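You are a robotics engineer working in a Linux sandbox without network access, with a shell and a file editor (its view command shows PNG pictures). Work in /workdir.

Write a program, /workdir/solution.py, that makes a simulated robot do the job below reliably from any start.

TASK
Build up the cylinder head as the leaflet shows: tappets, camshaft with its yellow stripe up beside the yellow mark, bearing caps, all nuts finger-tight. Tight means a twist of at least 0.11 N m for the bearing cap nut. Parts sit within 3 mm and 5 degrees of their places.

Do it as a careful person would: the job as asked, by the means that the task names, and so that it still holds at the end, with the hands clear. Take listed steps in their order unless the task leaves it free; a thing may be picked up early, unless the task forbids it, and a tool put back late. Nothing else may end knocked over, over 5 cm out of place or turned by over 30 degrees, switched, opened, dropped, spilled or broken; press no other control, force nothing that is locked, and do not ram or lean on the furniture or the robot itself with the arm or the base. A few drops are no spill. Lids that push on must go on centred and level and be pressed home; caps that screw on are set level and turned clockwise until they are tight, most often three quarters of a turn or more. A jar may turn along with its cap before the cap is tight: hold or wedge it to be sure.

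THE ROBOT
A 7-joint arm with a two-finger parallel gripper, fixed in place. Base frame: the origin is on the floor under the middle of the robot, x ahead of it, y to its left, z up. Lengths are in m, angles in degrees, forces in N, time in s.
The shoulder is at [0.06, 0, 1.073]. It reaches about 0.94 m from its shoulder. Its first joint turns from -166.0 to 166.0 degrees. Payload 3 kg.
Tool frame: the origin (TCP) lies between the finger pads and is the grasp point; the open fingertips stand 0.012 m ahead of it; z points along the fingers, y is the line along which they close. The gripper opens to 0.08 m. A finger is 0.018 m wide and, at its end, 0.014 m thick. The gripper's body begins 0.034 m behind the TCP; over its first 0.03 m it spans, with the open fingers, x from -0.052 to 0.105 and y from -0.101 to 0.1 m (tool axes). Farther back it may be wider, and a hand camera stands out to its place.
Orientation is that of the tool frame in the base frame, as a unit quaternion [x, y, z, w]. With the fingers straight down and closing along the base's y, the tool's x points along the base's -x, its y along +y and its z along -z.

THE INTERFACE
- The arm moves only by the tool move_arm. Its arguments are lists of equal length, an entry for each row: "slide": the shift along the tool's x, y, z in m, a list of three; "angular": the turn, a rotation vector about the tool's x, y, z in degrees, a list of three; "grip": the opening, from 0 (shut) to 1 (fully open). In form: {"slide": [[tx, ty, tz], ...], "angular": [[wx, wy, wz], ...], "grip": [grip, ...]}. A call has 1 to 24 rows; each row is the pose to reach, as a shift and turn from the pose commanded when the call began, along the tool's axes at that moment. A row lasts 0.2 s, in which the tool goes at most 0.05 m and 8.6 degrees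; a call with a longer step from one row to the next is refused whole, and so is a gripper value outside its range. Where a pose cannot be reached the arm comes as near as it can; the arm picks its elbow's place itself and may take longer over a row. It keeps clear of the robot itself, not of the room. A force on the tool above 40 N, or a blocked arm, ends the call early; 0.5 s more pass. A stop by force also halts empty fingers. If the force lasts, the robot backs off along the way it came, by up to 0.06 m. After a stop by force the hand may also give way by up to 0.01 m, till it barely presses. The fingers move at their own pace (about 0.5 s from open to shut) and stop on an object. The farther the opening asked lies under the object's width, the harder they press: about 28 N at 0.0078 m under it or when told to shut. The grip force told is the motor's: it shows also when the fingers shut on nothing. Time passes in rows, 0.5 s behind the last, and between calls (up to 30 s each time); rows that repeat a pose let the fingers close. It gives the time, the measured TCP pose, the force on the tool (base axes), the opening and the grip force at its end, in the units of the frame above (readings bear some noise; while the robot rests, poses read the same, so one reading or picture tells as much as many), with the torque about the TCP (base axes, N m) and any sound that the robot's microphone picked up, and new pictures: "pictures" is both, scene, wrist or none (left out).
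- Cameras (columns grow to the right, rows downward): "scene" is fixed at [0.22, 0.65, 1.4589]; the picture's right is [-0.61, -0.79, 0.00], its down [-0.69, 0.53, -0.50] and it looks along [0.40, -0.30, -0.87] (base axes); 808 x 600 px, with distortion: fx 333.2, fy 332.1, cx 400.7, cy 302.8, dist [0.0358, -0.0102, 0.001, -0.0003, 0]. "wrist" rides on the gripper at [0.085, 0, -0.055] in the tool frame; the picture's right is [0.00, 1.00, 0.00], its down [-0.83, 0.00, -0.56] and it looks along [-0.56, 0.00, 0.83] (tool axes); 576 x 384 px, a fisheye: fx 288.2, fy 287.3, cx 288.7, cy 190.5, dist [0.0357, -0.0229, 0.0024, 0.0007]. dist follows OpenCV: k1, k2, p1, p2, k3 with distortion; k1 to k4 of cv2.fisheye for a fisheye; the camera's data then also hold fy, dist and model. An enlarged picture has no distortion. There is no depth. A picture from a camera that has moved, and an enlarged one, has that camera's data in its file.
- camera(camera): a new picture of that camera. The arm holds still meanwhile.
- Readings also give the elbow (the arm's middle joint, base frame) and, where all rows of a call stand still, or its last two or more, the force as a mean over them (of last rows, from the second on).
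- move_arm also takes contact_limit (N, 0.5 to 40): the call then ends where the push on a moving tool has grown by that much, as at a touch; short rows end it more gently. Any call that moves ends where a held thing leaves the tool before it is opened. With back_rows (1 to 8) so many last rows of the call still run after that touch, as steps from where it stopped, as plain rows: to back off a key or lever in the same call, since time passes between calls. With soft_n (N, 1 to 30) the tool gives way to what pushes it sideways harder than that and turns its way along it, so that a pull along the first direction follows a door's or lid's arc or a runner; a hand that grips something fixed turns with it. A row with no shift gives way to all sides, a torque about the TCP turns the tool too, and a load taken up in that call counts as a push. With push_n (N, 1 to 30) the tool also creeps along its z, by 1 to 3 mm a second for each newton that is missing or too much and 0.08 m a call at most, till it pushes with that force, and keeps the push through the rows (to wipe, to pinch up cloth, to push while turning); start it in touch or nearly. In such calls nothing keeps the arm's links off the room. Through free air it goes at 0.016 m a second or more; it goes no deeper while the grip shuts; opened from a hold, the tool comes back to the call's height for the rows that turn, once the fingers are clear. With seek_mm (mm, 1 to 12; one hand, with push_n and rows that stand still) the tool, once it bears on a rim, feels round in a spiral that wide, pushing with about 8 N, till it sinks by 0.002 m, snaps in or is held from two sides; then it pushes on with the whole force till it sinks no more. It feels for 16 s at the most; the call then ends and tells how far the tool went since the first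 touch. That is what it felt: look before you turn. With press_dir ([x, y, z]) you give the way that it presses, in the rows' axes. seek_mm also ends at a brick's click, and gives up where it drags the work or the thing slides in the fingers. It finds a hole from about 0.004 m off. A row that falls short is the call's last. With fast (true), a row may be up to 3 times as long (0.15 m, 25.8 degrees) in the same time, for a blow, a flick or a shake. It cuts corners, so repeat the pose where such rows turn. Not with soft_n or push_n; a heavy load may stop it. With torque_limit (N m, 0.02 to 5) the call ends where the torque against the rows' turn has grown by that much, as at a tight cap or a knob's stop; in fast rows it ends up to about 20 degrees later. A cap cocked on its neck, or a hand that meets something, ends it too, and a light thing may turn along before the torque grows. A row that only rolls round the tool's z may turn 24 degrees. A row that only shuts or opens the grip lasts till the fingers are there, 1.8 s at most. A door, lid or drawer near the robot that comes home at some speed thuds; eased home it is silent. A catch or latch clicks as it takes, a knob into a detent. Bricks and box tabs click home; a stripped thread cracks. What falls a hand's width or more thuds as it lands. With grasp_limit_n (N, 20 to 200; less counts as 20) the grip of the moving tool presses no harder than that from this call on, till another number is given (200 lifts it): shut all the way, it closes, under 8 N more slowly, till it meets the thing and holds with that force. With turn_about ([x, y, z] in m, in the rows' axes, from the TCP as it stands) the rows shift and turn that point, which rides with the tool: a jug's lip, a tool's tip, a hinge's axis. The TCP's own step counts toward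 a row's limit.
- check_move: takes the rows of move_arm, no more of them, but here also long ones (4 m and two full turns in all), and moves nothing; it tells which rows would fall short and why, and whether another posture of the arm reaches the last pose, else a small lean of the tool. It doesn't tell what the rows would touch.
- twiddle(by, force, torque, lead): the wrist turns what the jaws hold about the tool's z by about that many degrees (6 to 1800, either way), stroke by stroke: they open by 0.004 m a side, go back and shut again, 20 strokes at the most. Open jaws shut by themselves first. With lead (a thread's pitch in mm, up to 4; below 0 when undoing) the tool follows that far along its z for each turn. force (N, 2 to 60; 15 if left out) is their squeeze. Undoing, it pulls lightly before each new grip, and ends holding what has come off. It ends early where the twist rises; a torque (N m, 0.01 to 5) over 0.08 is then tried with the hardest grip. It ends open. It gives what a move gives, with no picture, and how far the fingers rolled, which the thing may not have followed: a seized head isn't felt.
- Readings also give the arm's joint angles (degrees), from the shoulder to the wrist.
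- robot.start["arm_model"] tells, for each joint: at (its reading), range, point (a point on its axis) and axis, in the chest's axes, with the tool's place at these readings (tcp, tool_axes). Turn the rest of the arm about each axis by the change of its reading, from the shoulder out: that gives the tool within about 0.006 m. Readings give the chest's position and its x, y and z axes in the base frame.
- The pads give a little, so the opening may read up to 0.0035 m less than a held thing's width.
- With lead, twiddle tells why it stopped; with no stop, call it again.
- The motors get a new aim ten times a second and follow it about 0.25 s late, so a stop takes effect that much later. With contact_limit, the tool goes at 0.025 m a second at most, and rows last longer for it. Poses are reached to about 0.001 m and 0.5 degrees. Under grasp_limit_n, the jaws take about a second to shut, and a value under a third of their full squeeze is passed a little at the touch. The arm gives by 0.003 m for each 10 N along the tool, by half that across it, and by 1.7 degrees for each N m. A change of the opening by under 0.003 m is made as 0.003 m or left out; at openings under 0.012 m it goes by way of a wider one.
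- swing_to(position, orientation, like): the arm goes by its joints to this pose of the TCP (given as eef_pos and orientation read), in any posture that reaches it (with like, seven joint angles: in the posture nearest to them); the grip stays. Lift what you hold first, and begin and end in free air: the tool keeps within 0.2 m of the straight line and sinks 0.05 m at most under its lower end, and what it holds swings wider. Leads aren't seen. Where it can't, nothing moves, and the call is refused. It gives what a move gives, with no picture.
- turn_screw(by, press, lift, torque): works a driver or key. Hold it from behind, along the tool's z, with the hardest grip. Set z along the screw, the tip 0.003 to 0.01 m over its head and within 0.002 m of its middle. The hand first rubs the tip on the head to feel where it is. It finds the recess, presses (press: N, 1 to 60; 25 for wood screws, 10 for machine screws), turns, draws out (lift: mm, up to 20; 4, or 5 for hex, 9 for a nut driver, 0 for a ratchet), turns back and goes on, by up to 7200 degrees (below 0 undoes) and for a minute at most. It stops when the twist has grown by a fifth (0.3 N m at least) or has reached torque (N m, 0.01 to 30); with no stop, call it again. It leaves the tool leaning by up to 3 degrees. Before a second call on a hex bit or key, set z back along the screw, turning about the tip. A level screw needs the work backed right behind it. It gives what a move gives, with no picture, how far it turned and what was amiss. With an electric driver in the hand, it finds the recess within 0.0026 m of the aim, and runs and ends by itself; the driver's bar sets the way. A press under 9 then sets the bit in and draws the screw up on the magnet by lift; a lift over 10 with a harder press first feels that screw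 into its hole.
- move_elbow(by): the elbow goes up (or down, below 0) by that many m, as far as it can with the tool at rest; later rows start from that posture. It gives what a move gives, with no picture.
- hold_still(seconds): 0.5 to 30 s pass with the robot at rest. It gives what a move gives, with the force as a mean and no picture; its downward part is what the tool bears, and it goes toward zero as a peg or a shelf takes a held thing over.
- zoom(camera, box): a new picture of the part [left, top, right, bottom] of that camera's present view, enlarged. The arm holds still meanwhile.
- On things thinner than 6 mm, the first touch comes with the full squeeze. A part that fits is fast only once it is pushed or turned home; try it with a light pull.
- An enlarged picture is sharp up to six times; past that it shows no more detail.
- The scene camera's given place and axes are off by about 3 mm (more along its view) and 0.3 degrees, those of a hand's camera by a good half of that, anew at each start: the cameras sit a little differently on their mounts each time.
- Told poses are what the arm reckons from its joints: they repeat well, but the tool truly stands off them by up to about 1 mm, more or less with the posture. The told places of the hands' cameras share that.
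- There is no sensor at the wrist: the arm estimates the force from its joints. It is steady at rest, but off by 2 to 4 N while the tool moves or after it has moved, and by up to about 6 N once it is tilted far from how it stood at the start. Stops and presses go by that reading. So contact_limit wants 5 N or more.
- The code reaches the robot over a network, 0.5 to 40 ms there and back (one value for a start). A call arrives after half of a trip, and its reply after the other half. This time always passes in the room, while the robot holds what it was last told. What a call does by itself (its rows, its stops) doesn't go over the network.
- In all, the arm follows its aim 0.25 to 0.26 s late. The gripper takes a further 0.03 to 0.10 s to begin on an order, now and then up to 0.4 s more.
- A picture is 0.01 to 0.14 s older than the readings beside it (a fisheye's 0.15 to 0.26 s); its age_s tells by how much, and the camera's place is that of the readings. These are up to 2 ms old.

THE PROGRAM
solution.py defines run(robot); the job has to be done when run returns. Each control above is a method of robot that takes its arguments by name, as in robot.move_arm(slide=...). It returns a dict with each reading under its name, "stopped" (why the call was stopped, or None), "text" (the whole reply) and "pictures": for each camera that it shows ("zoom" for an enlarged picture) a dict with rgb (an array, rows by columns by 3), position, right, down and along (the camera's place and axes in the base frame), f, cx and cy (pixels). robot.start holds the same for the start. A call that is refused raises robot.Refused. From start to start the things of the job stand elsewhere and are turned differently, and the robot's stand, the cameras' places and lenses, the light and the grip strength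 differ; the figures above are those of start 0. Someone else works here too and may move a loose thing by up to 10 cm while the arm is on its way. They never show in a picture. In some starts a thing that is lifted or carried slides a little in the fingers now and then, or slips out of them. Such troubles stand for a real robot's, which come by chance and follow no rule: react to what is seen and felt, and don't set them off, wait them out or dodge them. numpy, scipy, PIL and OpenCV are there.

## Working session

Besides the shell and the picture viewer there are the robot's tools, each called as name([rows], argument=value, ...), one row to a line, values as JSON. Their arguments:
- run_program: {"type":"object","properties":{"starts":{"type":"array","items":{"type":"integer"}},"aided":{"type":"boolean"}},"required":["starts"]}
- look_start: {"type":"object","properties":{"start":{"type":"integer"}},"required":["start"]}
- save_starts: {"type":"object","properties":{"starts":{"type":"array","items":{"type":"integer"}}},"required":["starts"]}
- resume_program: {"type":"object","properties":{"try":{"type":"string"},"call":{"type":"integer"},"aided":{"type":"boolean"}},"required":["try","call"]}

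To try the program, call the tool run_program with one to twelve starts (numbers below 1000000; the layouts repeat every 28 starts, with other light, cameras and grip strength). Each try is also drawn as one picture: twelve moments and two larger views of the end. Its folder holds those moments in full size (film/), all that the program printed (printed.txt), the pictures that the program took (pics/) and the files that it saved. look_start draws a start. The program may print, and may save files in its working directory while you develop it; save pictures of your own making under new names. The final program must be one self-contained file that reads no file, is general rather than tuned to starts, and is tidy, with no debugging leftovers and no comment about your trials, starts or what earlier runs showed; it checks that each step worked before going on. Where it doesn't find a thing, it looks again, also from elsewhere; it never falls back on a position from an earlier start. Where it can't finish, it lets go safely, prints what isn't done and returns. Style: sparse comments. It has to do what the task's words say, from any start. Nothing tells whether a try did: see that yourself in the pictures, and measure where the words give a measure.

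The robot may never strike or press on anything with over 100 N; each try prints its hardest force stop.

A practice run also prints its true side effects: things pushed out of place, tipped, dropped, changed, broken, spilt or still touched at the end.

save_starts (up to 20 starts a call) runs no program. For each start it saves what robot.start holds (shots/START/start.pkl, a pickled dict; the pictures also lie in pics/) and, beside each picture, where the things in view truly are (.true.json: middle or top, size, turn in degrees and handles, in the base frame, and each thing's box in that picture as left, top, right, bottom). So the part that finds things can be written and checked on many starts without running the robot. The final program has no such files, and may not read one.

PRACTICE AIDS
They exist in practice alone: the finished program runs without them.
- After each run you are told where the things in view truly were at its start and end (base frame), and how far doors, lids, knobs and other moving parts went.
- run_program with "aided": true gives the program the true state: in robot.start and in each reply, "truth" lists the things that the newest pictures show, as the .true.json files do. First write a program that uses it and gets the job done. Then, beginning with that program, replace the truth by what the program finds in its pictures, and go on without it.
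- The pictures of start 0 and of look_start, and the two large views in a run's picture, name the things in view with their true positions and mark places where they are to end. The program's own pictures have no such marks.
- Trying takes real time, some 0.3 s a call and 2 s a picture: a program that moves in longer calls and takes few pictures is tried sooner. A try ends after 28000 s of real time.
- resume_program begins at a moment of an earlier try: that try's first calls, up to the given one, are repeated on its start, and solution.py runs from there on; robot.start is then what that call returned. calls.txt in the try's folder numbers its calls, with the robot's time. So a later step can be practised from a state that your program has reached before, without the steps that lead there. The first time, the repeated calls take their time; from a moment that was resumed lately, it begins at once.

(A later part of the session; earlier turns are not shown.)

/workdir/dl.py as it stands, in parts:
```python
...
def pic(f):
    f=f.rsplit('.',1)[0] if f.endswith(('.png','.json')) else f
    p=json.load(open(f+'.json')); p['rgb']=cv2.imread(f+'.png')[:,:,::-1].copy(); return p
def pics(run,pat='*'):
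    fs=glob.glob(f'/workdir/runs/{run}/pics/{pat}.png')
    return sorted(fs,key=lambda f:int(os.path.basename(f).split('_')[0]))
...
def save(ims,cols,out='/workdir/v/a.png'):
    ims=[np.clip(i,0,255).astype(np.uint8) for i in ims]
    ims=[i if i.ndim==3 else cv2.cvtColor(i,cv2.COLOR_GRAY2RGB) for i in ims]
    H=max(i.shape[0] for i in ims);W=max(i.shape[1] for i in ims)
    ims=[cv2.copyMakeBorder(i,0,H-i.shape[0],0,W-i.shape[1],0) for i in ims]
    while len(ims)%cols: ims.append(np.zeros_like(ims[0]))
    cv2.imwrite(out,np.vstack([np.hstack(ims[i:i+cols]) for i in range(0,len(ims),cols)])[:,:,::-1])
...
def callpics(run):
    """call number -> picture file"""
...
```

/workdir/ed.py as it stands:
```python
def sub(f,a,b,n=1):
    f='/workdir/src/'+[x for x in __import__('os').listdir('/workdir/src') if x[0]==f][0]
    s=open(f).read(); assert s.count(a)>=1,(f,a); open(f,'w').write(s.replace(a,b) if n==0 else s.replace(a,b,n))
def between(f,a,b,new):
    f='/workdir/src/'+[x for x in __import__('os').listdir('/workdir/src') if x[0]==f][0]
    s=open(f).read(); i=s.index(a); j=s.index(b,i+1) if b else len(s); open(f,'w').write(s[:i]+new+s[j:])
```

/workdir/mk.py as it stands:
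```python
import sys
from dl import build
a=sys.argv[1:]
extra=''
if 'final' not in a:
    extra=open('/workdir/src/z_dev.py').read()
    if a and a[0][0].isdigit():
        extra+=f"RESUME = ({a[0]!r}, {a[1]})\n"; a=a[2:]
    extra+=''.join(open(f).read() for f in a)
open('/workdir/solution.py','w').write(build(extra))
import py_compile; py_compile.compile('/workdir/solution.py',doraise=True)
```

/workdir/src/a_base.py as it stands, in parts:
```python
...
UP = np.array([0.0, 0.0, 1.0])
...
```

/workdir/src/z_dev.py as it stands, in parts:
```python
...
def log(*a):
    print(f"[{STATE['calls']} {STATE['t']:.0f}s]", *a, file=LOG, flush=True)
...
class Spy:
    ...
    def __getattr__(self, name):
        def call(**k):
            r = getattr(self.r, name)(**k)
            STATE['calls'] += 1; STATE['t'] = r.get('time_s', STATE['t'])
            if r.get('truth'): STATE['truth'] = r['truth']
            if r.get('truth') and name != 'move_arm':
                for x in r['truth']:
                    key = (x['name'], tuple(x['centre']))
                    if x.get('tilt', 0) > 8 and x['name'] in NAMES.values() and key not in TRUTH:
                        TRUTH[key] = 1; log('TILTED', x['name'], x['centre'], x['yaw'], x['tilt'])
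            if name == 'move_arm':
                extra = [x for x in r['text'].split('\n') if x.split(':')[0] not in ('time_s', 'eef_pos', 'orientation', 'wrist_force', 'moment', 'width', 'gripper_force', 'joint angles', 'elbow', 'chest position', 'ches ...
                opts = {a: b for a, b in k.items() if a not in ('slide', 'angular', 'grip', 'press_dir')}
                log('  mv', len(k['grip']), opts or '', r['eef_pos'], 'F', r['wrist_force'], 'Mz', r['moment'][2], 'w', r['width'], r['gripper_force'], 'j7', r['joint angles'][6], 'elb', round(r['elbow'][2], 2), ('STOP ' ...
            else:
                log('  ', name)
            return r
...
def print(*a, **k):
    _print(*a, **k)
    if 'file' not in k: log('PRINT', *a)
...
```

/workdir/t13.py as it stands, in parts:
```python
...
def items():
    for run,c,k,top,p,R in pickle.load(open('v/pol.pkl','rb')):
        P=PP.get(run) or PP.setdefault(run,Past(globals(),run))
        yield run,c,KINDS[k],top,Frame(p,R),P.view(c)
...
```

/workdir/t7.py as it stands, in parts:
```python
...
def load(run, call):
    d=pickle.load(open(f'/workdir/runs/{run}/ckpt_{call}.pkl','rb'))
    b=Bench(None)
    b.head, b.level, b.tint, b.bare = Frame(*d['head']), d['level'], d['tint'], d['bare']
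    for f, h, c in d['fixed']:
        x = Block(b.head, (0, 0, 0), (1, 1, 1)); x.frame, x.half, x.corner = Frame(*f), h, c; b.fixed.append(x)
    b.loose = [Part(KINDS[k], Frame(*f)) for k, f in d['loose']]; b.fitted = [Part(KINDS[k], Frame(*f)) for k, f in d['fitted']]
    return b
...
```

run_program(starts=[16,17,20,22,24,26], aided=true)

```text
start 16: the program ran to its end; ended at 622 s after 298 calls; force stops 0; side effects: ch tappet on the floor; picture: runs/033_start16/film.png
truly, at the start (base frame, m): large silver tappet middle [0.063, 0.772, 0.757], turned -56.0 degrees; small black tappet middle [0.104, 0.713, 0.757], turned -56.0 degrees; large silver tappet middle [0.16, 0.751, 0.757], turned -56.0 degrees; small black tappet middle [0.119, 0.811, 0.757], turned -56.0 degrees; large silver tappet middle [0.176, 0.849, 0.757], turned -56.0 degrees; small black tappet middle [0.216, 0.79, 0.757], turned -56.0 degrees; camshaft middle [0.301, 0.454, 0.769], turned -52.0 degrees; bearing cap middle [0.698, 0.405, 0.754], turned -60.0 degrees; bearing cap middle [0.724, 0.358, 0.754], turned -65.0 degrees; bearing cap middle [0.75, 0.31, 0.754], turned -61.0 degrees; bearing cap nut middle [0.628, 0.368, 0.749], turned -62.0 degrees; bearing cap nut middle [0.584, 0.344, 0.749], turned -53.0 degrees; bearing cap nut middle [0.654, 0.32, 0.749], turned -45.0 degrees; bearing cap nut middle [0.61, 0.296, 0.749], turned -36.0 degrees; bearing cap nut middle [0.679, 0.272, 0.749], turned -28.0 degrees; bearing cap nut middle [0.635, 0.249, 0.749], turned -19.0 degrees
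truly, at the end (base frame, m): large silver tappet middle [0.356, 0.679, 0.82], turned -101.0 degrees; small black tappet middle [0.372, 0.997, 0.014], turned -45.0 degrees; large silver tappet middle [0.426, 0.609, 0.82], turned -89.0 degrees; small black tappet middle [0.278, 0.883, 0.753], turned -58.0 degrees; large silver tappet middle [0.497, 0.538, 0.82], turned -94.0 degrees; small black tappet middle [0.397, 0.638, 0.82], turned -98.0 degrees; camshaft middle [0.301, 0.454, 0.769], turned -52.0 degrees; bearing cap middle [0.698, 0.405, 0.754], turned -60.0 degrees; bearing cap middle [0.724, 0.358, 0.754], turned -65.0 degrees; bearing cap middle [0.75, 0.31, 0.754], turned -61.0 degrees; bearing cap nut middle [0.628, 0.368, 0.749], turned -62.0 degrees; bearing cap nut middle [0.584, 0.344, 0.749], turned -53.0 degrees; bearing cap nut middle [0.654, 0.32, 0.749], turned -45.0 degrees; bearing cap nut middle [0.61, 0.296, 0.749], turned -36.0 degrees; bearing cap nut middle [0.679, 0.272, 0.749], turned -28.0 degrees; bearing cap nut middle [0.635, 0.249, 0.749], turned -19.0 degrees
large tappet 1: a large tappet slipped out of the fingers
large tappet 2: a large tappet slipped out of the fingers
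large tappet 2: a large tappet slipped out of the fingers
small tappet 1: a small tappet slipped out of the fingers
small tappet 1: a small tappet slipped out of the fingers
small tappet 2: a small tappet slipped out of the fingers
Stopped: no small tappet could be taken. Not done: small tappet 2, small tappet 3, camshaft, bearing cap 1, bearing cap 2, bearing cap 3, nut 1, nut 2, nut 3, nut 4, nut 5, nut 6.
real 589 cpu 100 loose 12 fitted 4

start 17: the program ran to its end; ended at 1194 s after 568 calls; force stops 0; side effects: none; picture: runs/033_start17/film.png
truly, at the start (base frame, m): large silver tappet middle [0.05, 0.722, 0.757], turned -34.0 degrees; small black tappet middle [0.109, 0.682, 0.757], turned -34.0 degrees; large silver tappet middle [0.147, 0.739, 0.757], turned -34.0 degrees; small black tappet middle [0.087, 0.779, 0.757], turned -34.0 degrees; large silver tappet middle [0.125, 0.835, 0.757], turned -34.0 degrees; small black tappet middle [0.185, 0.795, 0.757], turned -34.0 degrees; camshaft middle [0.237, 0.438, 0.769], turned -49.0 degrees; bearing cap middle [0.521, 0.345, 0.754], turned -37.0 degrees; bearing cap middle [0.563, 0.311, 0.754], turned -42.0 degrees; bearing cap middle [0.605, 0.277, 0.754], turned -38.0 degrees; bearing cap nut middle [0.471, 0.283, 0.749], turned -39.0 degrees; bearing cap nut middle [0.44, 0.244, 0.749], turned -30.0 degrees; bearing cap nut middle [0.513, 0.249, 0.749], turned -22.0 degrees; bearing cap nut middle [0.482, 0.21, 0.749], turned -13.0 degrees; bearing cap nut middle [0.555, 0.215, 0.749], turned -5.0 degrees; bearing cap nut middle [0.524, 0.176, 0.749], turned 4.0 degrees
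truly, at the end (base frame, m): large silver tappet middle [0.391, 0.573, 0.82], turned -33.0 degrees; small black tappet middle [0.361, 0.603, 0.82], turned -71.0 degrees; small black tappet middle [0.432, 0.533, 0.82], turned 159.0 degrees; large silver tappet middle [0.462, 0.503, 0.82], turned -166.0 degrees; small black tappet middle [0.502, 0.462, 0.82], turned 128.0 degrees; camshaft middle [0.401, 0.564, 0.848], turned -45.0 degrees; bearing cap middle [0.341, 0.624, 0.859], turned -45.0 degrees; bearing cap middle [0.411, 0.553, 0.859], turned -45.0 degrees; bearing cap middle [0.606, 0.277, 0.754], turned -38.0 degrees; bearing cap nut middle [0.471, 0.283, 0.749], turned -39.0 degrees; bearing cap nut middle [0.44, 0.244, 0.749], turned -30.0 degrees; bearing cap nut middle [0.513, 0.249, 0.749], turned -22.0 degrees; bearing cap nut middle [0.482, 0.21, 0.749], turned -13.0 degrees; bearing cap nut middle [0.555, 0.215, 0.749], turned -5.0 degrees; bearing cap nut middle [0.524, 0.176, 0.749], turned 4.0 degrees; camshaft rest middle [0.247, 0.427, 0.754], turned -49.0 degrees
large tappet 1: a large tappet slipped out of the fingers
large tappet 1: a large tappet slipped out of the fingers
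small tappet 1: a small tappet slipped out of the fingers
small tappet 2: a small tappet slipped out of the fingers
small tappet 3: a small tappet slipped out of the fingers
small tappet 3: a small tappet slipped out of the fingers
bearing cap 1: a bearing cap slipped out of the fingers
Stopped: no bearing cap could be taken. Not done: bearing cap 3, nut 1, nut 2, nut 3, nut 4, nut 5, nut 6.
real 1027 cpu 226 loose 5 fitted 9

start 20: the program ran to its end; ended at 609 s after 306 calls; force stops 0; side effects: none; picture: runs/033_start20/film.png
truly, at the start (base frame, m): large silver tappet middle [0.058, 0.689, 0.757], turned -79.0 degrees; small black tappet middle [0.072, 0.618, 0.757], turned -79.0 degrees; large silver tappet middle [0.139, 0.631, 0.757], turned -79.0 degrees; small black tappet middle [0.125, 0.702, 0.757], turned -79.0 degrees; large silver tappet middle [0.192, 0.715, 0.757], turned -79.0 degrees; small black tappet middle [0.206, 0.644, 0.757], turned -79.0 degrees; camshaft middle [0.274, 0.328, 0.769], turned -43.0 degrees; bearing cap middle [0.648, 0.271, 0.754], turned -50.0 degrees; bearing cap middle [0.682, 0.228, 0.754], turned -55.0 degrees; bearing cap middle [0.715, 0.186, 0.754], turned -51.0 degrees; bearing cap nut middle [0.585, 0.221, 0.749], turned -52.0 degrees; bearing cap nut middle [0.546, 0.19, 0.749], turned -43.0 degrees; bearing cap nut middle [0.619, 0.179, 0.749], turned -35.0 degrees; bearing cap nut middle [0.58, 0.148, 0.749], turned -26.0 degrees; bearing cap nut middle [0.652, 0.136, 0.749], turned -18.0 degrees; bearing cap nut middle [0.613, 0.105, 0.749], turned -9.0 degrees
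truly, at the end (base frame, m): large silver tappet middle [0.355, 0.467, 0.82], turned -102.0 degrees; large silver tappet middle [0.285, 0.538, 0.82], turned -105.0 degrees; small black tappet middle [0.396, 0.426, 0.82], turned -143.0 degrees; large silver tappet middle [0.427, 0.396, 0.82], turned -105.0 degrees; small black tappet middle [0.161, 1.05, 0.754], turned -97.0 degrees; camshaft middle [0.274, 0.328, 0.769], turned -43.0 degrees; bearing cap middle [0.648, 0.271, 0.754], turned -50.0 degrees; bearing cap middle [0.682, 0.228, 0.754], turned -55.0 degrees; bearing cap middle [0.715, 0.186, 0.754], turned -51.0 degrees; bearing cap nut middle [0.585, 0.221, 0.749], turned -52.0 degrees; bearing cap nut middle [0.546, 0.19, 0.749], turned -43.0 degrees; bearing cap nut middle [0.619, 0.179, 0.749], turned -35.0 degrees; bearing cap nut middle [0.58, 0.148, 0.749], turned -26.0 degrees; bearing cap nut middle [0.652, 0.136, 0.749], turned -18.0 degrees; bearing cap nut middle [0.613, 0.105, 0.749], turned -9.0 degrees; camshaft rest middle [0.285, 0.317, 0.754], turned -43.0 degrees
small tappet 1: a small tappet slipped out of the fingers
small tappet 2: a small tappet slipped out of the fingers
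Stopped: no small tappet could be taken. Not done: small tappet 3, camshaft, bearing cap 1, bearing cap 2, bearing cap 3, nut 1, nut 2, nut 3, nut 4, nut 5, nut 6.
real 565 cpu 103 loose 11 fitted 5

start 22: the program ran to its end; ended at 322 s after 183 calls; force stops 0; side effects: none; picture: runs/033_start22/film.png
truly, at the start (base frame, m): large silver tappet middle [0.088, 0.507, 0.757], turned -57.0 degrees; small black tappet middle [0.128, 0.447, 0.757], turned -57.0 degrees; large silver tappet middle [0.185, 0.485, 0.757], turned -57.0 degrees; small black tappet middle [0.145, 0.545, 0.757], turned -57.0 degrees; large silver tappet middle [0.202, 0.582, 0.757], turned -57.0 degrees; small black tappet middle [0.241, 0.522, 0.757], turned -57.0 degrees; camshaft middle [0.352, 0.232, 0.769], turned -43.0 degrees; bearing cap middle [0.682, 0.225, 0.754], turned -48.0 degrees; bearing cap middle [0.717, 0.183, 0.754], turned -53.0 degrees; bearing cap middle [0.751, 0.142, 0.754], turned -49.0 degrees; bearing cap nut middle [0.621, 0.173, 0.749], turned -50.0 degrees; bearing cap nut middle [0.583, 0.141, 0.749], turned -41.0 degrees; bearing cap nut middle [0.656, 0.132, 0.749], turned -33.0 degrees; bearing cap nut middle [0.617, 0.1, 0.749], turned -24.0 degrees; bearing cap nut middle [0.69, 0.091, 0.749], turned -16.0 degrees; bearing cap nut middle [0.652, 0.059, 0.749], turned -7.0 degrees
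truly, at the end (base frame, m): small black tappet middle [0.397, 0.426, 0.82], turned -91.0 degrees; small black tappet middle [0.538, 0.285, 0.82], turned -177.0 degrees; large silver tappet middle [0.426, 0.397, 0.82], turned -93.0 degrees; small black tappet middle [0.468, 0.356, 0.82], turned 75.0 degrees; camshaft middle [0.436, 0.387, 0.848], turned -45.0 degrees; bearing cap middle [0.682, 0.225, 0.754], turned -48.0 degrees; bearing cap middle [0.717, 0.183, 0.754], turned -53.0 degrees; bearing cap middle [0.751, 0.142, 0.754], turned -49.0 degrees; bearing cap nut middle [0.621, 0.173, 0.749], turned -50.0 degrees; bearing cap nut middle [0.583, 0.141, 0.749], turned -41.0 degrees; bearing cap nut middle [0.656, 0.132, 0.749], turned -33.0 degrees; bearing cap nut middle [0.617, 0.1, 0.749], turned -24.0 degrees; bearing cap nut middle [0.69, 0.091, 0.749], turned -16.0 degrees; bearing cap nut middle [0.652, 0.059, 0.749], turned -7.0 degrees; cylinder head leaflet middle [0.602, 0.629, 0.873], turned -39.0 degrees
small tappet 2: a small tappet slipped out of the fingers
camshaft: the arm was stopped on its way
camshaft: the arm was stopped on its way
camshaft: the arm was stopped on its way
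camshaft: the arm was stopped on its way
camshaft: the arm was stopped on its way
camshaft: the arm was stopped on its way
Stopped: camshaft failed repeatedly. Not done: camshaft, bearing cap 1, bearing cap 2, bearing cap 3, nut 1, nut 2, nut 3, nut 4, nut 5, nut 6.
real 305 cpu 40 loose 10 fitted 6

start 24: the program ran to its end; ended at 849 s after 478 calls; force stops 0; side effects: none; picture: runs/033_start24/film.png
truly, at the start (base frame, m): large silver tappet middle [0.259, 0.675, 0.757], turned -15.0 degrees; small black tappet middle [0.328, 0.656, 0.757], turned -15.0 degrees; large silver tappet middle [0.346, 0.721, 0.757], turned -15.0 degrees; small black tappet middle [0.277, 0.74, 0.757], turned -15.0 degrees; large silver tappet middle [0.295, 0.806, 0.757], turned -15.0 degrees; small black tappet middle [0.365, 0.787, 0.757], turned -15.0 degrees; camshaft middle [0.391, 0.357, 0.769], turned -52.0 degrees; bearing cap middle [0.775, 0.341, 0.754], turned -57.0 degrees; bearing cap middle [0.803, 0.295, 0.754], turned -62.0 degrees; bearing cap middle [0.831, 0.248, 0.754], turned -58.0 degrees; bearing cap nut middle [0.707, 0.3, 0.749], turned -59.0 degrees; bearing cap nut middle [0.664, 0.274, 0.749], turned -50.0 degrees; bearing cap nut middle [0.735, 0.254, 0.749], turned -42.0 degrees; bearing cap nut middle [0.692, 0.228, 0.749], turned -33.0 degrees; bearing cap nut middle [0.762, 0.207, 0.749], turned -25.0 degrees; bearing cap nut middle [0.72, 0.182, 0.749], turned -16.0 degrees
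truly, at the end (base frame, m): 
bearing cap 1: a bearing cap slipped out of the fingers
bearing cap 3: a bearing cap slipped out of the fingers
nut 5: a nut slipped out of the fingers
nut 6: a nut slipped out of the fingers
Stopped: no nut could be taken. Not done: nut 6.
real 773 cpu 70 loose 1 fitted 15

start 26: the program ran to its end; ended at 552 s after 250 calls; force stops 0; side effects: ch tappet on the floor; picture: runs/033_start26/film.png
truly, at the start (base frame, m): large silver tappet middle [0.603, 0.51, 0.757], turned -105.0 degrees; small black tappet middle [0.585, 0.44, 0.757], turned -105.0 degrees; large silver tappet middle [0.651, 0.423, 0.757], turned -105.0 degrees; small black tappet middle [0.669, 0.493, 0.757], turned -105.0 degrees; large silver tappet middle [0.735, 0.476, 0.757], turned -105.0 degrees; small black tappet middle [0.717, 0.406, 0.757], turned -105.0 degrees; camshaft middle [0.546, 0.138, 0.769], turned -78.0 degrees; bearing cap middle [0.849, -0.213, 0.754], turned -94.0 degrees; bearing cap middle [0.843, -0.267, 0.754], turned -99.0 degrees; bearing cap middle [0.838, -0.32, 0.754], turned -95.0 degrees; bearing cap nut middle [0.719, -0.2, 0.749], turned -87.0 degrees; bearing cap nut middle [0.714, -0.254, 0.749], turned -70.0 degrees
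truly, at the end (base frame, m): large silver tappet middle [0.732, 0.229, 0.82], turned -146.0 degrees; small black tappet middle [0.585, 0.44, 0.757], turned -105.0 degrees; large silver tappet middle [0.732, 0.129, 0.82], turned -156.0 degrees; small black tappet middle [0.669, 0.493, 0.757], turned -105.0 degrees; large silver tappet middle [0.436, 0.421, 0.013], turned -87.0 degrees; small black tappet middle [0.717, 0.406, 0.757], turned -105.0 degrees; camshaft middle [0.546, 0.138, 0.769], turned -78.0 degrees; bearing cap middle [0.849, -0.213, 0.754], turned -94.0 degrees; bearing cap middle [0.843, -0.267, 0.754], turned -99.0 degrees; bearing cap middle [0.838, -0.32, 0.754], turned -95.0 degrees; bearing cap nut middle [0.769, -0.205, 0.749], turned -96.0 degrees; bearing cap nut middle [0.719, -0.2, 0.749], turned -87.0 degrees; bearing cap nut middle [0.764, -0.259, 0.749], turned -79.0 degrees; bearing cap nut middle [0.714, -0.254, 0.749], turned -70.0 degrees; bearing cap nut middle [0.758, -0.312, 0.749], turned -62.0 degrees; bearing cap nut middle [0.708, -0.307, 0.749], turned -53.0 degrees
large tappet 1: a large tappet slipped out of the fingers
large tappet 2: a large tappet slipped out of the fingers
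Stopped: no large tappet could be taken. Not done: large tappet 3, small tappet 1, small tappet 2, small tappet 3, camshaft, bearing cap 1, bearing cap 2, bearing cap 3, nut 1, nut 2, nut 3, nut 4, nut 5, nut 6.
real 542 cpu 131 loose 13 fitted 2
```

```bash
cd /workdir && cat > ev.sh <<'E'
#!/bin/bash
# events of one run: ev.sh 033_start16 [from call] [to call]
grep -h "STEP\|PRINT\|GRASP\|DROP\|INSPECT\|RECESS\|TILTED\|passed its\|out of reach\|blocked\|left the tool" /workdir/runs/$1*/log.txt | awk -v a=${2:-0} -v b=${3:-99999} '{n=substr($1,2)+0; if(n>=a && n<=b) print}' | sed 's/ tappet//g; s/bearing //g; s/true tilt/tt/; s/ [0-9]*s\]/]/' | cut -c1-${4:-150}
E
chmod +x ev.sh; ./ev.sh 033_start16 | grep -v TILTED; echo; ./ev.sh 033_start22 130| grep -v TILTED | head -12
```

```text
[31] INSPECT [0.134, 0.792] [] missing [0, 0, 3, 6]
[33] INSPECT [0.727, 0.359] [] missing [0, 0, 0, 0]
[33] STEP 0 large 1 ['large', -129] call 33
[36] GRASP large [160.0, 751.0, 757.0] lies 0 final True tilt 0 askew 0 shift 0.0 w 33.0 room 25.2 err [-0.3, -0.0, -0.5] yaw -4.0 tt 0
[43] DROP large 0.034
[43] PRINT large 1: a large slipped out of the fingers
[46] INSPECT [0.16, 0.751] ['large'] missing [0, 0, 0, 0]
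[48] GRASP large [64.0, 772.0, 757.0] lies 0 final True tilt 0 askew 0 shift 0.0 w 33.0 room 19.5 err [0.7, 0.1, -0.5] yaw -4.0 tt 0
[53] RECESS large 4.0 err [0.1, -0.1, -0.1] yaw -4.0 tt 0
[60] STEP 1 large 2 ['large', -29] call 60
[62] GRASP large [180.0, 753.0, 757.0] lies 0 final True tilt 0 askew 0 shift 0.0 w 33.0 room 19.3 err [-0.2, -0.1, -0.5] yaw 2.0 tt 0
[66]   mv 5  [0.1799, 0.7536, 0.8022] F [-1.3, 2.2, -1.9] Mz -0.03 w 0.0 28.1 j7 -100.9 elb 1.16 STOP stopped in row 5: the held thing left the tool; 
[66] PRINT large 2: a large slipped out of the fingers
[69] INSPECT [0.18, 0.754] ['large'] missing [0, 0, 0, 0]
[71] GRASP large [180.0, 754.0, 757.0] lies 0 final True tilt 0 askew 0 shift 0.0 w 33.0 room 19.3 err [-0.2, -0.4, -0.5] yaw 3.0 tt 0
[78] DROP large 0.036
[78] PRINT large 2: a large slipped out of the fingers
[81] INSPECT [0.18, 0.754] ['large'] missing [0, 0, 0, 0]
[83] GRASP large [172.0, 757.0, 757.0] lies 0 final True tilt 0 askew 0 shift 0.0 w 33.0 room 14.5 err [-0.5, -0.1, -0.5] yaw 4.0 tt 0
[88] RECESS large 6.2 err [-0.3, -0.7, 0.1] yaw 4.0 tt 0
[95] STEP 2 large 3 ['large', 71] call 95
[97] GRASP large [176.0, 849.0, 757.0] lies 0 final False tilt 30 askew 0 shift 0.0 w 33.0 room 13.3 err [-0.5, -0.2, -0.5] yaw -4.0 tt 0
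[109] GRASP large [-44.0, 729.0, 753.0] lies 0 final True tilt 0 askew 0 shift 0.0 w 33.0 room 43.7 err [-0.6, -0.3, -0.5] yaw 0.0 tt 0
[114] RECESS large 2.5 err [-1.2, -0.3, -2.1] yaw -1.0 tt 0
[122] STEP 3 small 1 ['small', -71] call 122
[124] GRASP small [104.0, 713.0, 757.0] lies 0 final True tilt 0 askew 0 shift 0.0 w 28.0 room 35.7 err [-0.4, -0.4, -0.5] yaw -4.0 tt 0
[131] DROP small 0.062
[131] PRINT small 1: a small slipped out of the fingers
[134] INSPECT [0.104, 0.713] ['small'] missing [0, 0, 0, 0]
[138] GRASP small [216.0, 790.0, 757.0] lies 0 final False tilt -10 askew 0 shift 0.0 w 28.0 room 17.0 err [-0.5, -0.2, -0.5] yaw -4.0 tt 0
[142]   mv 5  [0.2151, 0.7913, 0.7951] F [-1.7, 1.1, -0.1] Mz -0.12 w 0.0 27.3 j7 -32.3 elb 1.13 STOP stopped in row 5: the held thing left the tool; 
[142] PRINT small 1: a small slipped out of the fingers
[145] INSPECT [0.215, 0.791] ['small'] missing [0, 0, 0, 0]
[147] GRASP small [215.0, 788.0, 757.0] lies 0 final False tilt 10 askew 0 shift 0.0 w 28.0 room 28.6 err [0.1, 0.2, -0.5] yaw 3.0 tt 0
[159] GRASP small [-39.0, 723.0, 753.0] lies 0 final True tilt 0 askew 0 shift 0.0 w 28.0 room 39.8 err [0.4, -0.6, -0.5] yaw 4.0 tt 0
[164] RECESS small 2.4 err [0.3, 0.2, 0.8] yaw 4.0 tt 0
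[171] STEP 4 small 2 ['small', 29] call 171
[173] GRASP small [120.0, 810.0, 757.0] lies 0 final False tilt 10 askew 0 shift 0.0 w 28.0 room 40.3 err [0.7, -0.5, -0.5] yaw -4.0 tt 0
[180] DROP small 0.117
[180] PRINT small 2: a small slipped out of the fingers
[184] INSPECT [0.12, 0.811] ['small'] missing [0, 0, 0, 0]
[189] GRASP small [106.0, 713.0, 758.0] lies 93 final False tilt -20 askew 23 shift 0.0 w 28.0 room 50.0 err [-0.5, 0.5, 0.4] yaw -2.4 tt 90
[204] INSPECT [0.017, 0.643] ['small'] missing [0, 1, 0, 0]
[219] INSPECT [0.267, 0.809] ['small'] missing [0, 1, 0, 0]
[221] INSPECT [0.259, 0.55] ['small'] missing [0, 0, 0, 0]
[236] INSPECT [0.265, 0.807] ['small'] missing [0, 1, 0, 0]
[238] INSPECT [0.007, 0.31] ['small'] missing [0, 0, 0, 0]
[242] INSPECT [-0.062, 0.501] ['small'] missing [0, 0, 0, 0]
[246] INSPECT [-0.093, 0.711] ['small'] missing [0, 0, 0, 0]
[250] INSPECT [-0.096, 0.719] ['small'] missing [0, 1, 0, 0]
[265] INSPECT [0.266, 0.807] ['small'] missing [0, 1, 0, 0]
[267] INSPECT [0.195, 0.586] ['small'] missing [0, 1, 0, 0]
[269] INSPECT [0.034, 0.315] ['small'] missing [0, 0, 0, 0]
[273] INSPECT [-0.042, 0.502] ['small'] missing [0, 0, 0, 0]
[277] INSPECT [-0.088, 0.692] ['small'] missing [0, 1, 0, 0]
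[292] INSPECT [0.265, 0.807] ['small'] missing [0, 1, 0, 0]
[294] INSPECT [0.227, 0.569] ['small'] missing [0, 1, 0, 0]
[296] INSPECT [0.035, 0.316] ['small'] missing [0, 0, 0, 0]
[296] PRINT Stopped: no small could be taken. Not done: small 2, small 3, camshaft, cap 1, cap 2, cap 3, nut 1, nut 2, nut 3, nut 4, nut 5, nut 6.

[134] GRASP small [221.0, 702.0, 753.0] lies 0 final True tilt 0 askew 0 shift 0.0 w 28.0 room 50.0 err [0.4, 1.2, -0.2] yaw 1.0 tt 0
[139] RECESS small 4.2 err [0.8, -0.3, 1.1] yaw 1.0 tt 0
[146] STEP 6 camshaft () call 146
[164]   mv 17  [0.4439, 0.4027, 1.0026] F [-0.3, 0.2, -1.1] Mz 0.1 w 0.0418 0.0 j7 2.7 elb 1.26  ['out of reach, approached as far as the arm can: row
[164] PRINT camshaft: the arm was stopped on its way
[166]   mv 9  [0.4443, 0.4037, 1.0459] F [1.4, 2.0, 0.6] Mz 0.12 w 0.0798 0.2 j7 1.4 elb 1.28  ['out of reach, approached as far as the arm can: row 2
[167]   mv 10  [0.4456, 0.4028, 1.0465] F [1.2, 0.4, -0.3] Mz 0.09 w 0.0798 0.1 j7 2.2 elb 1.27  ['out of reach, approached as far as the arm can: row
[167] PRINT camshaft: the arm was stopped on its way
[169]   mv 9  [0.4454, 0.4031, 1.0904] F [0.9, 1.5, 0.5] Mz -0.01 w 0.0798 0.0 j7 -2.7 elb 1.31  ['out of reach, approached as far as the arm can: row
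[170]   mv 9  [0.4454, 0.4018, 1.089] F [0.4, 1.3, -0.9] Mz -0.01 w 0.0798 0.0 j7 -1.5 elb 1.3  ['out of reach, approached as far as the arm can: row 
[170] PRINT camshaft: the arm was stopped on its way
[172]   mv 9  [0.4454, 0.4003, 1.1344] F [0.0, 1.7, 0.4] Mz 0.0 w 0.0798 0.0 j7 -4.1 elb 1.32  ['out of reach, approached as far as the arm can: row 2
```

```bash
cd /workdir && sed -n '/^\[189 .*GRASP/,/^\[204 /p' runs/033_start16/log.txt | cut -c1-230 | grep -v "  zoom"; sed -n '/^\[146 .*STEP/,/^\[167 /p' runs/033_start22/log.txt | grep " mv" | cut -c1-420; head -c 600 runs/033_start22/calls.txt | tail -3
```

```text
[189 372s] GRASP small tappet [106.0, 713.0, 758.0] lies 93 final False tilt -20 askew 23 shift 0.0 w 28.0 room 50.0 err [-0.5, 0.5, 0.4] yaw -2.4 true tilt 90
[190 373s]   mv 3  [0.107, 0.714, 0.7945] F [-1.2, 1.3, 0.1] Mz 0.0 w 0.0441 0.0 j7 103.0 elb 1.2  
[191 375s]   mv 8 {'contact_limit': 6.0} [0.1073, 0.7124, 0.7679] F [-1.4, 0.2, 0.9] Mz 0.08 w 0.0441 0.0 j7 103.3 elb 1.18  
[192 377s]   mv 3  [0.1073, 0.7124, 0.7679] F [-1.3, 0.1, 0.9] Mz 0.1 w 0.0265 38.8 j7 103.3 elb 1.18  
[193 378s]   mv 5  [0.1077, 0.7125, 0.7978] F [-1.3, 0.6, -0.8] Mz -0.09 w 0.0265 39.0 j7 101.8 elb 1.2  
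[194 382s]   mv 19  [0.026, 0.6438, 0.7861] F [-2.6, 2.5, 1.1] Mz 0.3 w 0.0265 39.2 j7 44.8 elb 1.22  
[195 382s] TILTED small black tappet [0.016, 0.644, 0.785] -52.0 20
[195 382s] fit small tappet [16.1, 643.4, 783.6] yaw 1.84 tilt 22.7 moved [-0.5, -0.1, 0.9] [0.0, 0.4, 0.0] share 0.71 err [0.1, -0.6, -1.4] yaw 3.8 true tilt 20
[195 382s] fit small tappet [16.1, 643.3, 783.4] yaw 1.84 tilt 22.7 moved [1.6, -0.1, -0.9] [-0.0, 0.4, -0.0] share 0.7 err [0.1, -0.7, -1.6] yaw 3.8 true tilt 20
[195 382s] fit small tappet [16.1, 643.3, 783.0] yaw 1.84 tilt 22.8 moved [3.6, -0.2, -2.7] [0.0, 0.3, -0.0] share 0.68 err [0.1, -0.7, -2.0] yaw 3.8 true tilt 20
[195 382s] fit small tappet [16.1, 643.4, 783.4] yaw 1.84 tilt 23.1 moved [-0.2, 0.0, 0.1] [0.0, 0.0, 0.0] share 0.7 err [0.1, -0.6, -1.6] yaw 3.8 true tilt 20
[196 384s]   mv 3  [0.0265, 0.6438, 0.7698] F [-0.1, 3.0, -0.8] Mz 0.34 w 0.0265 39.0 j7 43.5 elb 1.21  
[197 385s]   mv 7 {'contact_limit': 5} [0.0264, 0.6435, 0.7627] F [-1.0, 2.1, 1.7] Mz 0.32 w 0.0265 39.2 j7 43.2 elb 1.2 STOP stopped in row 6: the force on the tool changed by as much as was asked; the commanded pos 
[198 387s]   mv 3  [0.0265, 0.6435, 0.7628] F [-0.3, 2.3, 2.1] Mz 0.34 w 0.0386 0.0 j7 43.3 elb 1.2  
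[199 388s]   mv 4  [0.0266, 0.6432, 0.8074] F [0.0, 2.7, 0.7] Mz 0.36 w 0.0386 0.1 j7 45.6 elb 1.23  ['heard: thud']
[200 394s]   mv 24  [0.0134, 0.6427, 0.9294] F [-0.7, 1.0, -1.3] Mz -0.09 w 0.0437 0.2 j7 -44.1 elb 1.29  
[201 396s]   mv 8  [0.0114, 0.6434, 0.8162] F [-0.3, 0.0, -0.7] Mz -0.03 w 0.0437 0.1 j7 -56.2 elb 1.26  
[202 396s] TILTED small black tappet [0.372, 0.997, 0.014] -45.0 90
[202 396s] fit small tappet [18.1, 633.6, 753.0] yaw -136.58 tilt 102.9 moved [1.5, 2.0, -0.5] [-8.6, 9.6, 3.1] share 0.49 err [-259.9, -249.4, 0.0] yaw 1.4 true tilt 0
[202 396s] fit small tappet [18.1, 643.1, 756.8] yaw 1.93 tilt 20.8 moved [1.4, -0.3, -0.1] [-1.8, 2.2, -0.7] share 0.06 err [-259.9, -239.9, 3.8] yaw -0.1 true tilt 0
[203 398s]   mv 11  [-0.0017, 0.6301, 0.9877] F [0.2, 0.3, -1.3] Mz -0.1 w 0.0437 0.0 j7 -81.1 elb 1.35  
[147 276s]   mv 17  [0.3759, 0.2563, 0.9777] F [-0.8, -1.4, 1.3] Mz 0.16 w 0.0398 0.1 j7 -3.5 elb 1.39  
[149 278s]   mv 6  [0.277, 0.3486, 0.898] F [-0.5, 0.0, 0.9] Mz 0.2 w 0.0398 0.0 j7 8.9 elb 1.37  
[151 284s]   mv 19  [0.3411, 0.2428, 0.8188] F [0.3, 1.4, -0.9] Mz 0.01 w 0.0428 0.0 j7 -30.6 elb 1.31  
[153 286s]   mv 3  [0.3395, 0.2416, 0.7992] F [0.5, 0.9, 0.4] Mz 0.12 w 0.0428 0.0 j7 -27.7 elb 1.29  
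[154 288s]   mv 8 {'contact_limit': 6.0} [0.3401, 0.2416, 0.774] F [1.5, 0.1, 0.5] Mz 0.26 w 0.0428 0.1 j7 -24.3 elb 1.26  
[155 289s]   mv 3  [0.34, 0.2415, 0.774] F [1.4, 0.0, 0.4] Mz 0.26 w 0.0297 36.3 j7 -24.3 elb 1.26  
[156 291s]   mv 5  [0.34, 0.2417, 0.804] F [-0.2, 0.9, -7.1] Mz -0.06 w 0.0297 36.4 j7 -28.7 elb 1.29  
[157 294s]   mv 12  [0.4239, 0.3969, 0.8979] F [0.8, 0.7, -6.0] Mz 0.18 w 0.0297 36.1 j7 -44.6 elb 1.31  
[159 295s]   mv 3  [0.4244, 0.3964, 0.8712] F [-0.5, 1.5, -7.3] Mz 0.12 w 0.0297 35.7 j7 -41.6 elb 1.3  
[160 296s]   mv 3  [0.4243, 0.3959, 0.8697] F [-0.3, 0.6, -7.1] Mz 0.04 w 0.0297 35.9 j7 -40.9 elb 1.3  
[161 299s]   mv 12 {'contact_limit': 8} [0.4245, 0.3965, 0.8538] F [1.6, 0.4, -6.5] Mz 0.19 w 0.0297 35.8 j7 -37.6 elb 1.28 STOP stopped in row 12: the force on the tool changed by as much as was asked; the commanded po 
[162 300s]   mv 3  [0.4245, 0.3965, 0.8537] F [1.9, 0.4, -0.8] Mz 0.13 w 0.0418 0.0 j7 -37.6 elb 1.28  
[163 302s]   mv 5  [0.4239, 0.3964, 0.8992] F [0.7, 0.7, -0.8] Mz -0.03 w 0.0418 0.1 j7 -42.1 elb 1.3  
[164 304s]   mv 17  [0.4439, 0.4027, 1.0026] F [-0.3, 0.2, -1.1] Mz 0.1 w 0.0418 0.0 j7 2.7 elb 1.26  ['out of reach, approached as far as the arm can: row 9 (row 9: joint 1 at its end (1 is at the shoulder); short by 0.005 m and 4.0 degrees)']
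[165 305s]   mv 2  [0.4436, 0.4025, 1.0472] F [1.1, 1.0, -0.7] Mz 0.0 w 0.0418 0.1 j7 0.5 elb 1.28  
[166 306s]   mv 9  [0.4443, 0.4037, 1.0459] F [1.4, 2.0, 0.6] Mz 0.12 w 0.0798 0.2 j7 1.4 elb 1.28  ['out of reach, approached as far as the arm can: row 2 (row 2: joint 1 at its end (1 is at the shoulder); short by 0.011 m and 7.0 degrees)']
[167 307s]   mv 10  [0.4456, 0.4028, 1.0465] F [1.2, 0.4, -0.3] Mz 0.09 w 0.0798 0.1 j7 2.2 elb 1.27  ['out of reach, approached as far as the arm can: row 2 (row 2: joint 1 at its end (1 is at the shoulder); short by 0.002 m and 6.0 degrees)']
33 75.5 s zoom
34 81.6 s move_arm
35 81.6 s z
```

```bash
cd /workdir && python3 - <<'E'
import pickle
st=pickle.load(open('runs/033_start16/state.pkl','rb'))
for c,t in st['truths'].items():
    if 170<c<210: print(c,[(x['centre'],x['tilt']) for x in t if x['name'].startswith('small')])
from ed import *
sub('z',"'j7', r['joint angles'][6],","'j', [round(x) for x in r['joint angles']],")
E
sed -n '/^\[180 .*DROP/,/^\[185 /p' runs/033_start16/log.txt | cut -c1-200 | grep -v "  zoom"; grep -h "elb" runs/0[23]*/log.txt | awk '{for(i=1;i<=NF;i++) if($i=="elb") print $(i+1)}' | sort -n | uniq -c | head -12
```

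```text
171 [([0.106, 0.713, 0.758], 90), ([0.119, 0.811, 0.757], 0), ([0.397, 0.638, 0.82], 0)]
173 [([0.106, 0.713, 0.758], 90), ([0.119, 0.811, 0.757], 0), ([0.397, 0.638, 0.82], 0)]
184 [([0.106, 0.713, 0.758], 90), ([0.278, 0.883, 0.753], 0), ([0.397, 0.638, 0.82], 0)]
186 [([0.106, 0.713, 0.758], 90), ([0.278, 0.883, 0.753], 0), ([0.397, 0.638, 0.82], 0)]
189 [([0.106, 0.713, 0.758], 90), ([0.278, 0.883, 0.753], 0), ([0.397, 0.638, 0.82], 0)]
195 [([0.016, 0.644, 0.785], 20), ([0.278, 0.883, 0.753], 0), ([0.397, 0.638, 0.82], 0)]
202 [([0.372, 0.997, 0.014], 90), ([0.278, 0.883, 0.753], 0), ([0.397, 0.638, 0.82], 0)]
204 [([0.372, 0.997, 0.014], 90), ([0.278, 0.883, 0.753], 0), ([0.397, 0.638, 0.82], 0)]
206 [([0.372, 0.997, 0.014], 90), ([0.278, 0.883, 0.753], 0), ([0.397, 0.638, 0.82], 0)]
208 [([0.372, 0.997, 0.014], 90), ([0.278, 0.883, 0.753], 0), ([0.397, 0.638, 0.82], 0)]
[180 351s] DROP small tappet 0.117
[180 351s] PRINT small tappet 2: a small tappet slipped out of the fingers
[181 352s]   mv 2  [0.12, 0.8107, 0.9771] F [0.9, 0.9, 0.5] Mz 0.03 w 0.0468 0.0 j7 -151.1 elb 1.22  
[182 357s]   mv 24  [0.1147, 0.7349, 0.977] F [-0.3, 1.3, -0.9] Mz -0.02 w 0.08 0.0 j7 2.2 elb 1.24  
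[183 358s]   mv 2  [0.1147, 0.7349, 0.9768] F [-0.3, 1.3, -0.9] Mz 0.01 w 0.08 0.0 j7 2.1 elb 1.24  
[184 358s] fit small tappet [277.6, 883.9, 752.5] yaw 0.00 tilt 0.0 moved [-0.2, 0.5, 0.0] [0.0, 0.0, 0.0] share 0.77 err [-0.4, 0.9, -0.5] yaw -2.0 true tilt 0
[184 358s] fit small tappet [105.2, 716.0, 756.5] yaw 0.00 tilt 0.0 moved [-0.1, -0.9, 0.0] [0.0, 0.0, 0.0] share 0.52 err [-0.8, 3.0, -1.5] yaw -4.0 true tilt 90
[184 358s] INSPECT [0.12, 0.811] ['small tappet'] missing [0, 0, 0, 0]
[185 364s]   mv 18  [0.1054, 0.7159, 0.8157] F [-0.4, 1.8, 0.7] Mz -0.01 w 0.0441 0.0 j7 -82.7 elb 1.21  
      4 1.05
      8 1.06
     26 1.07
     19 1.08
     44 1.09
     64 1.1
     71 1.11
     78 1.12
     72 1.13
     81 1.14
     75 1.15
    134 1.16
```

```bash
cd /workdir && cat > x1.py <<'E'
def run(robot):
    r = Spy(robot)
    def tr(rep): print(rep['time_s'], [(x['centre'], x['tilt']) for x in rep.get('truth', []) if x['name'].startswith('small')][:2])
    rep = r.move_arm(slide=[[0,0,0]]*3, angular=[[0,0,0]]*3, grip=[0.0385/0.08]*3, pictures='wrist'); tr(rep)
    R = Rotation.from_quat(rep['orientation']).as_matrix()
    up = (UP @ R)
    rep = r.move_arm(slide=[(up*0.0225).tolist(), (up*0.045).tolist(), (up*0.045).tolist(), (up*0.045).tolist()], angular=[[0,0,0]]*4, grip=[0.0385/0.08]*4, pictures='both'); tr(rep)
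E
python3 mk.py x1.py
```

```text
(no output)
```

resume_program(try="033_start16", call=197, aided=true)

```text
start 16: the program ran to its end; ended at 388 s after 2 calls; force stops 0; side effects: ch tappet on the floor; picture: runs/034_start16/film.png
truly, at the start (base frame, m): large silver tappet middle [0.063, 0.772, 0.757], turned -56.0 degrees; small black tappet middle [0.104, 0.713, 0.757], turned -56.0 degrees; large silver tappet middle [0.16, 0.751, 0.757], turned -56.0 degrees; small black tappet middle [0.119, 0.811, 0.757], turned -56.0 degrees; large silver tappet middle [0.176, 0.849, 0.757], turned -56.0 degrees; small black tappet middle [0.216, 0.79, 0.757], turned -56.0 degrees; camshaft middle [0.301, 0.454, 0.769], turned -52.0 degrees; bearing cap middle [0.698, 0.405, 0.754], turned -60.0 degrees; bearing cap middle [0.724, 0.358, 0.754], turned -65.0 degrees; bearing cap middle [0.75, 0.31, 0.754], turned -61.0 degrees; bearing cap nut middle [0.628, 0.368, 0.749], turned -62.0 degrees; bearing cap nut middle [0.584, 0.344, 0.749], turned -53.0 degrees; bearing cap nut middle [0.654, 0.32, 0.749], turned -45.0 degrees; bearing cap nut middle [0.61, 0.296, 0.749], turned -36.0 degrees; bearing cap nut middle [0.679, 0.272, 0.749], turned -28.0 degrees; bearing cap nut middle [0.635, 0.249, 0.749], turned -19.0 degrees
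truly, at the end (base frame, m): large silver tappet middle [0.356, 0.679, 0.82], turned -101.0 degrees; small black tappet middle [0.244, 0.868, 0.034], turned -43.0 degrees; large silver tappet middle [0.426, 0.609, 0.82], turned -89.0 degrees; small black tappet middle [0.278, 0.883, 0.753], turned -58.0 degrees; large silver tappet middle [0.497, 0.538, 0.82], turned -94.0 degrees; small black tappet middle [0.397, 0.638, 0.82], turned -98.0 degrees; camshaft middle [0.301, 0.454, 0.769], turned -52.0 degrees; bearing cap middle [0.698, 0.405, 0.754], turned -60.0 degrees; bearing cap middle [0.724, 0.358, 0.754], turned -65.0 degrees; bearing cap middle [0.75, 0.31, 0.754], turned -61.0 degrees; bearing cap nut middle [0.628, 0.368, 0.749], turned -62.0 degrees; bearing cap nut middle [0.584, 0.344, 0.749], turned -53.0 degrees; bearing cap nut middle [0.654, 0.32, 0.749], turned -45.0 degrees; bearing cap nut middle [0.61, 0.296, 0.749], turned -36.0 degrees; bearing cap nut middle [0.679, 0.272, 0.749], turned -28.0 degrees; bearing cap nut middle [0.635, 0.249, 0.749], turned -19.0 degrees
386.7 [([0.017, 0.64, 0.752], 16), ([0.278, 0.883, 0.753], 0)]
388.1 [([0.24, 0.864, 0.031], 84), ([0.278, 0.883, 0.753], 0)]
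```

```bash
cd /workdir && ls runs/034_start16/pics | tail; python3 - <<'E'
from dl import *
fs=pics('034_start16'); 
save([pic(f)['rgb'] for f in fs[-3:]]+[pic(callpics('033_start16')[204])['rgb']],2)
E
```

```text
232_wrist.json
232_wrist.png
233_scene.json
233_scene.png
233_wrist.json
233_wrist.png
```

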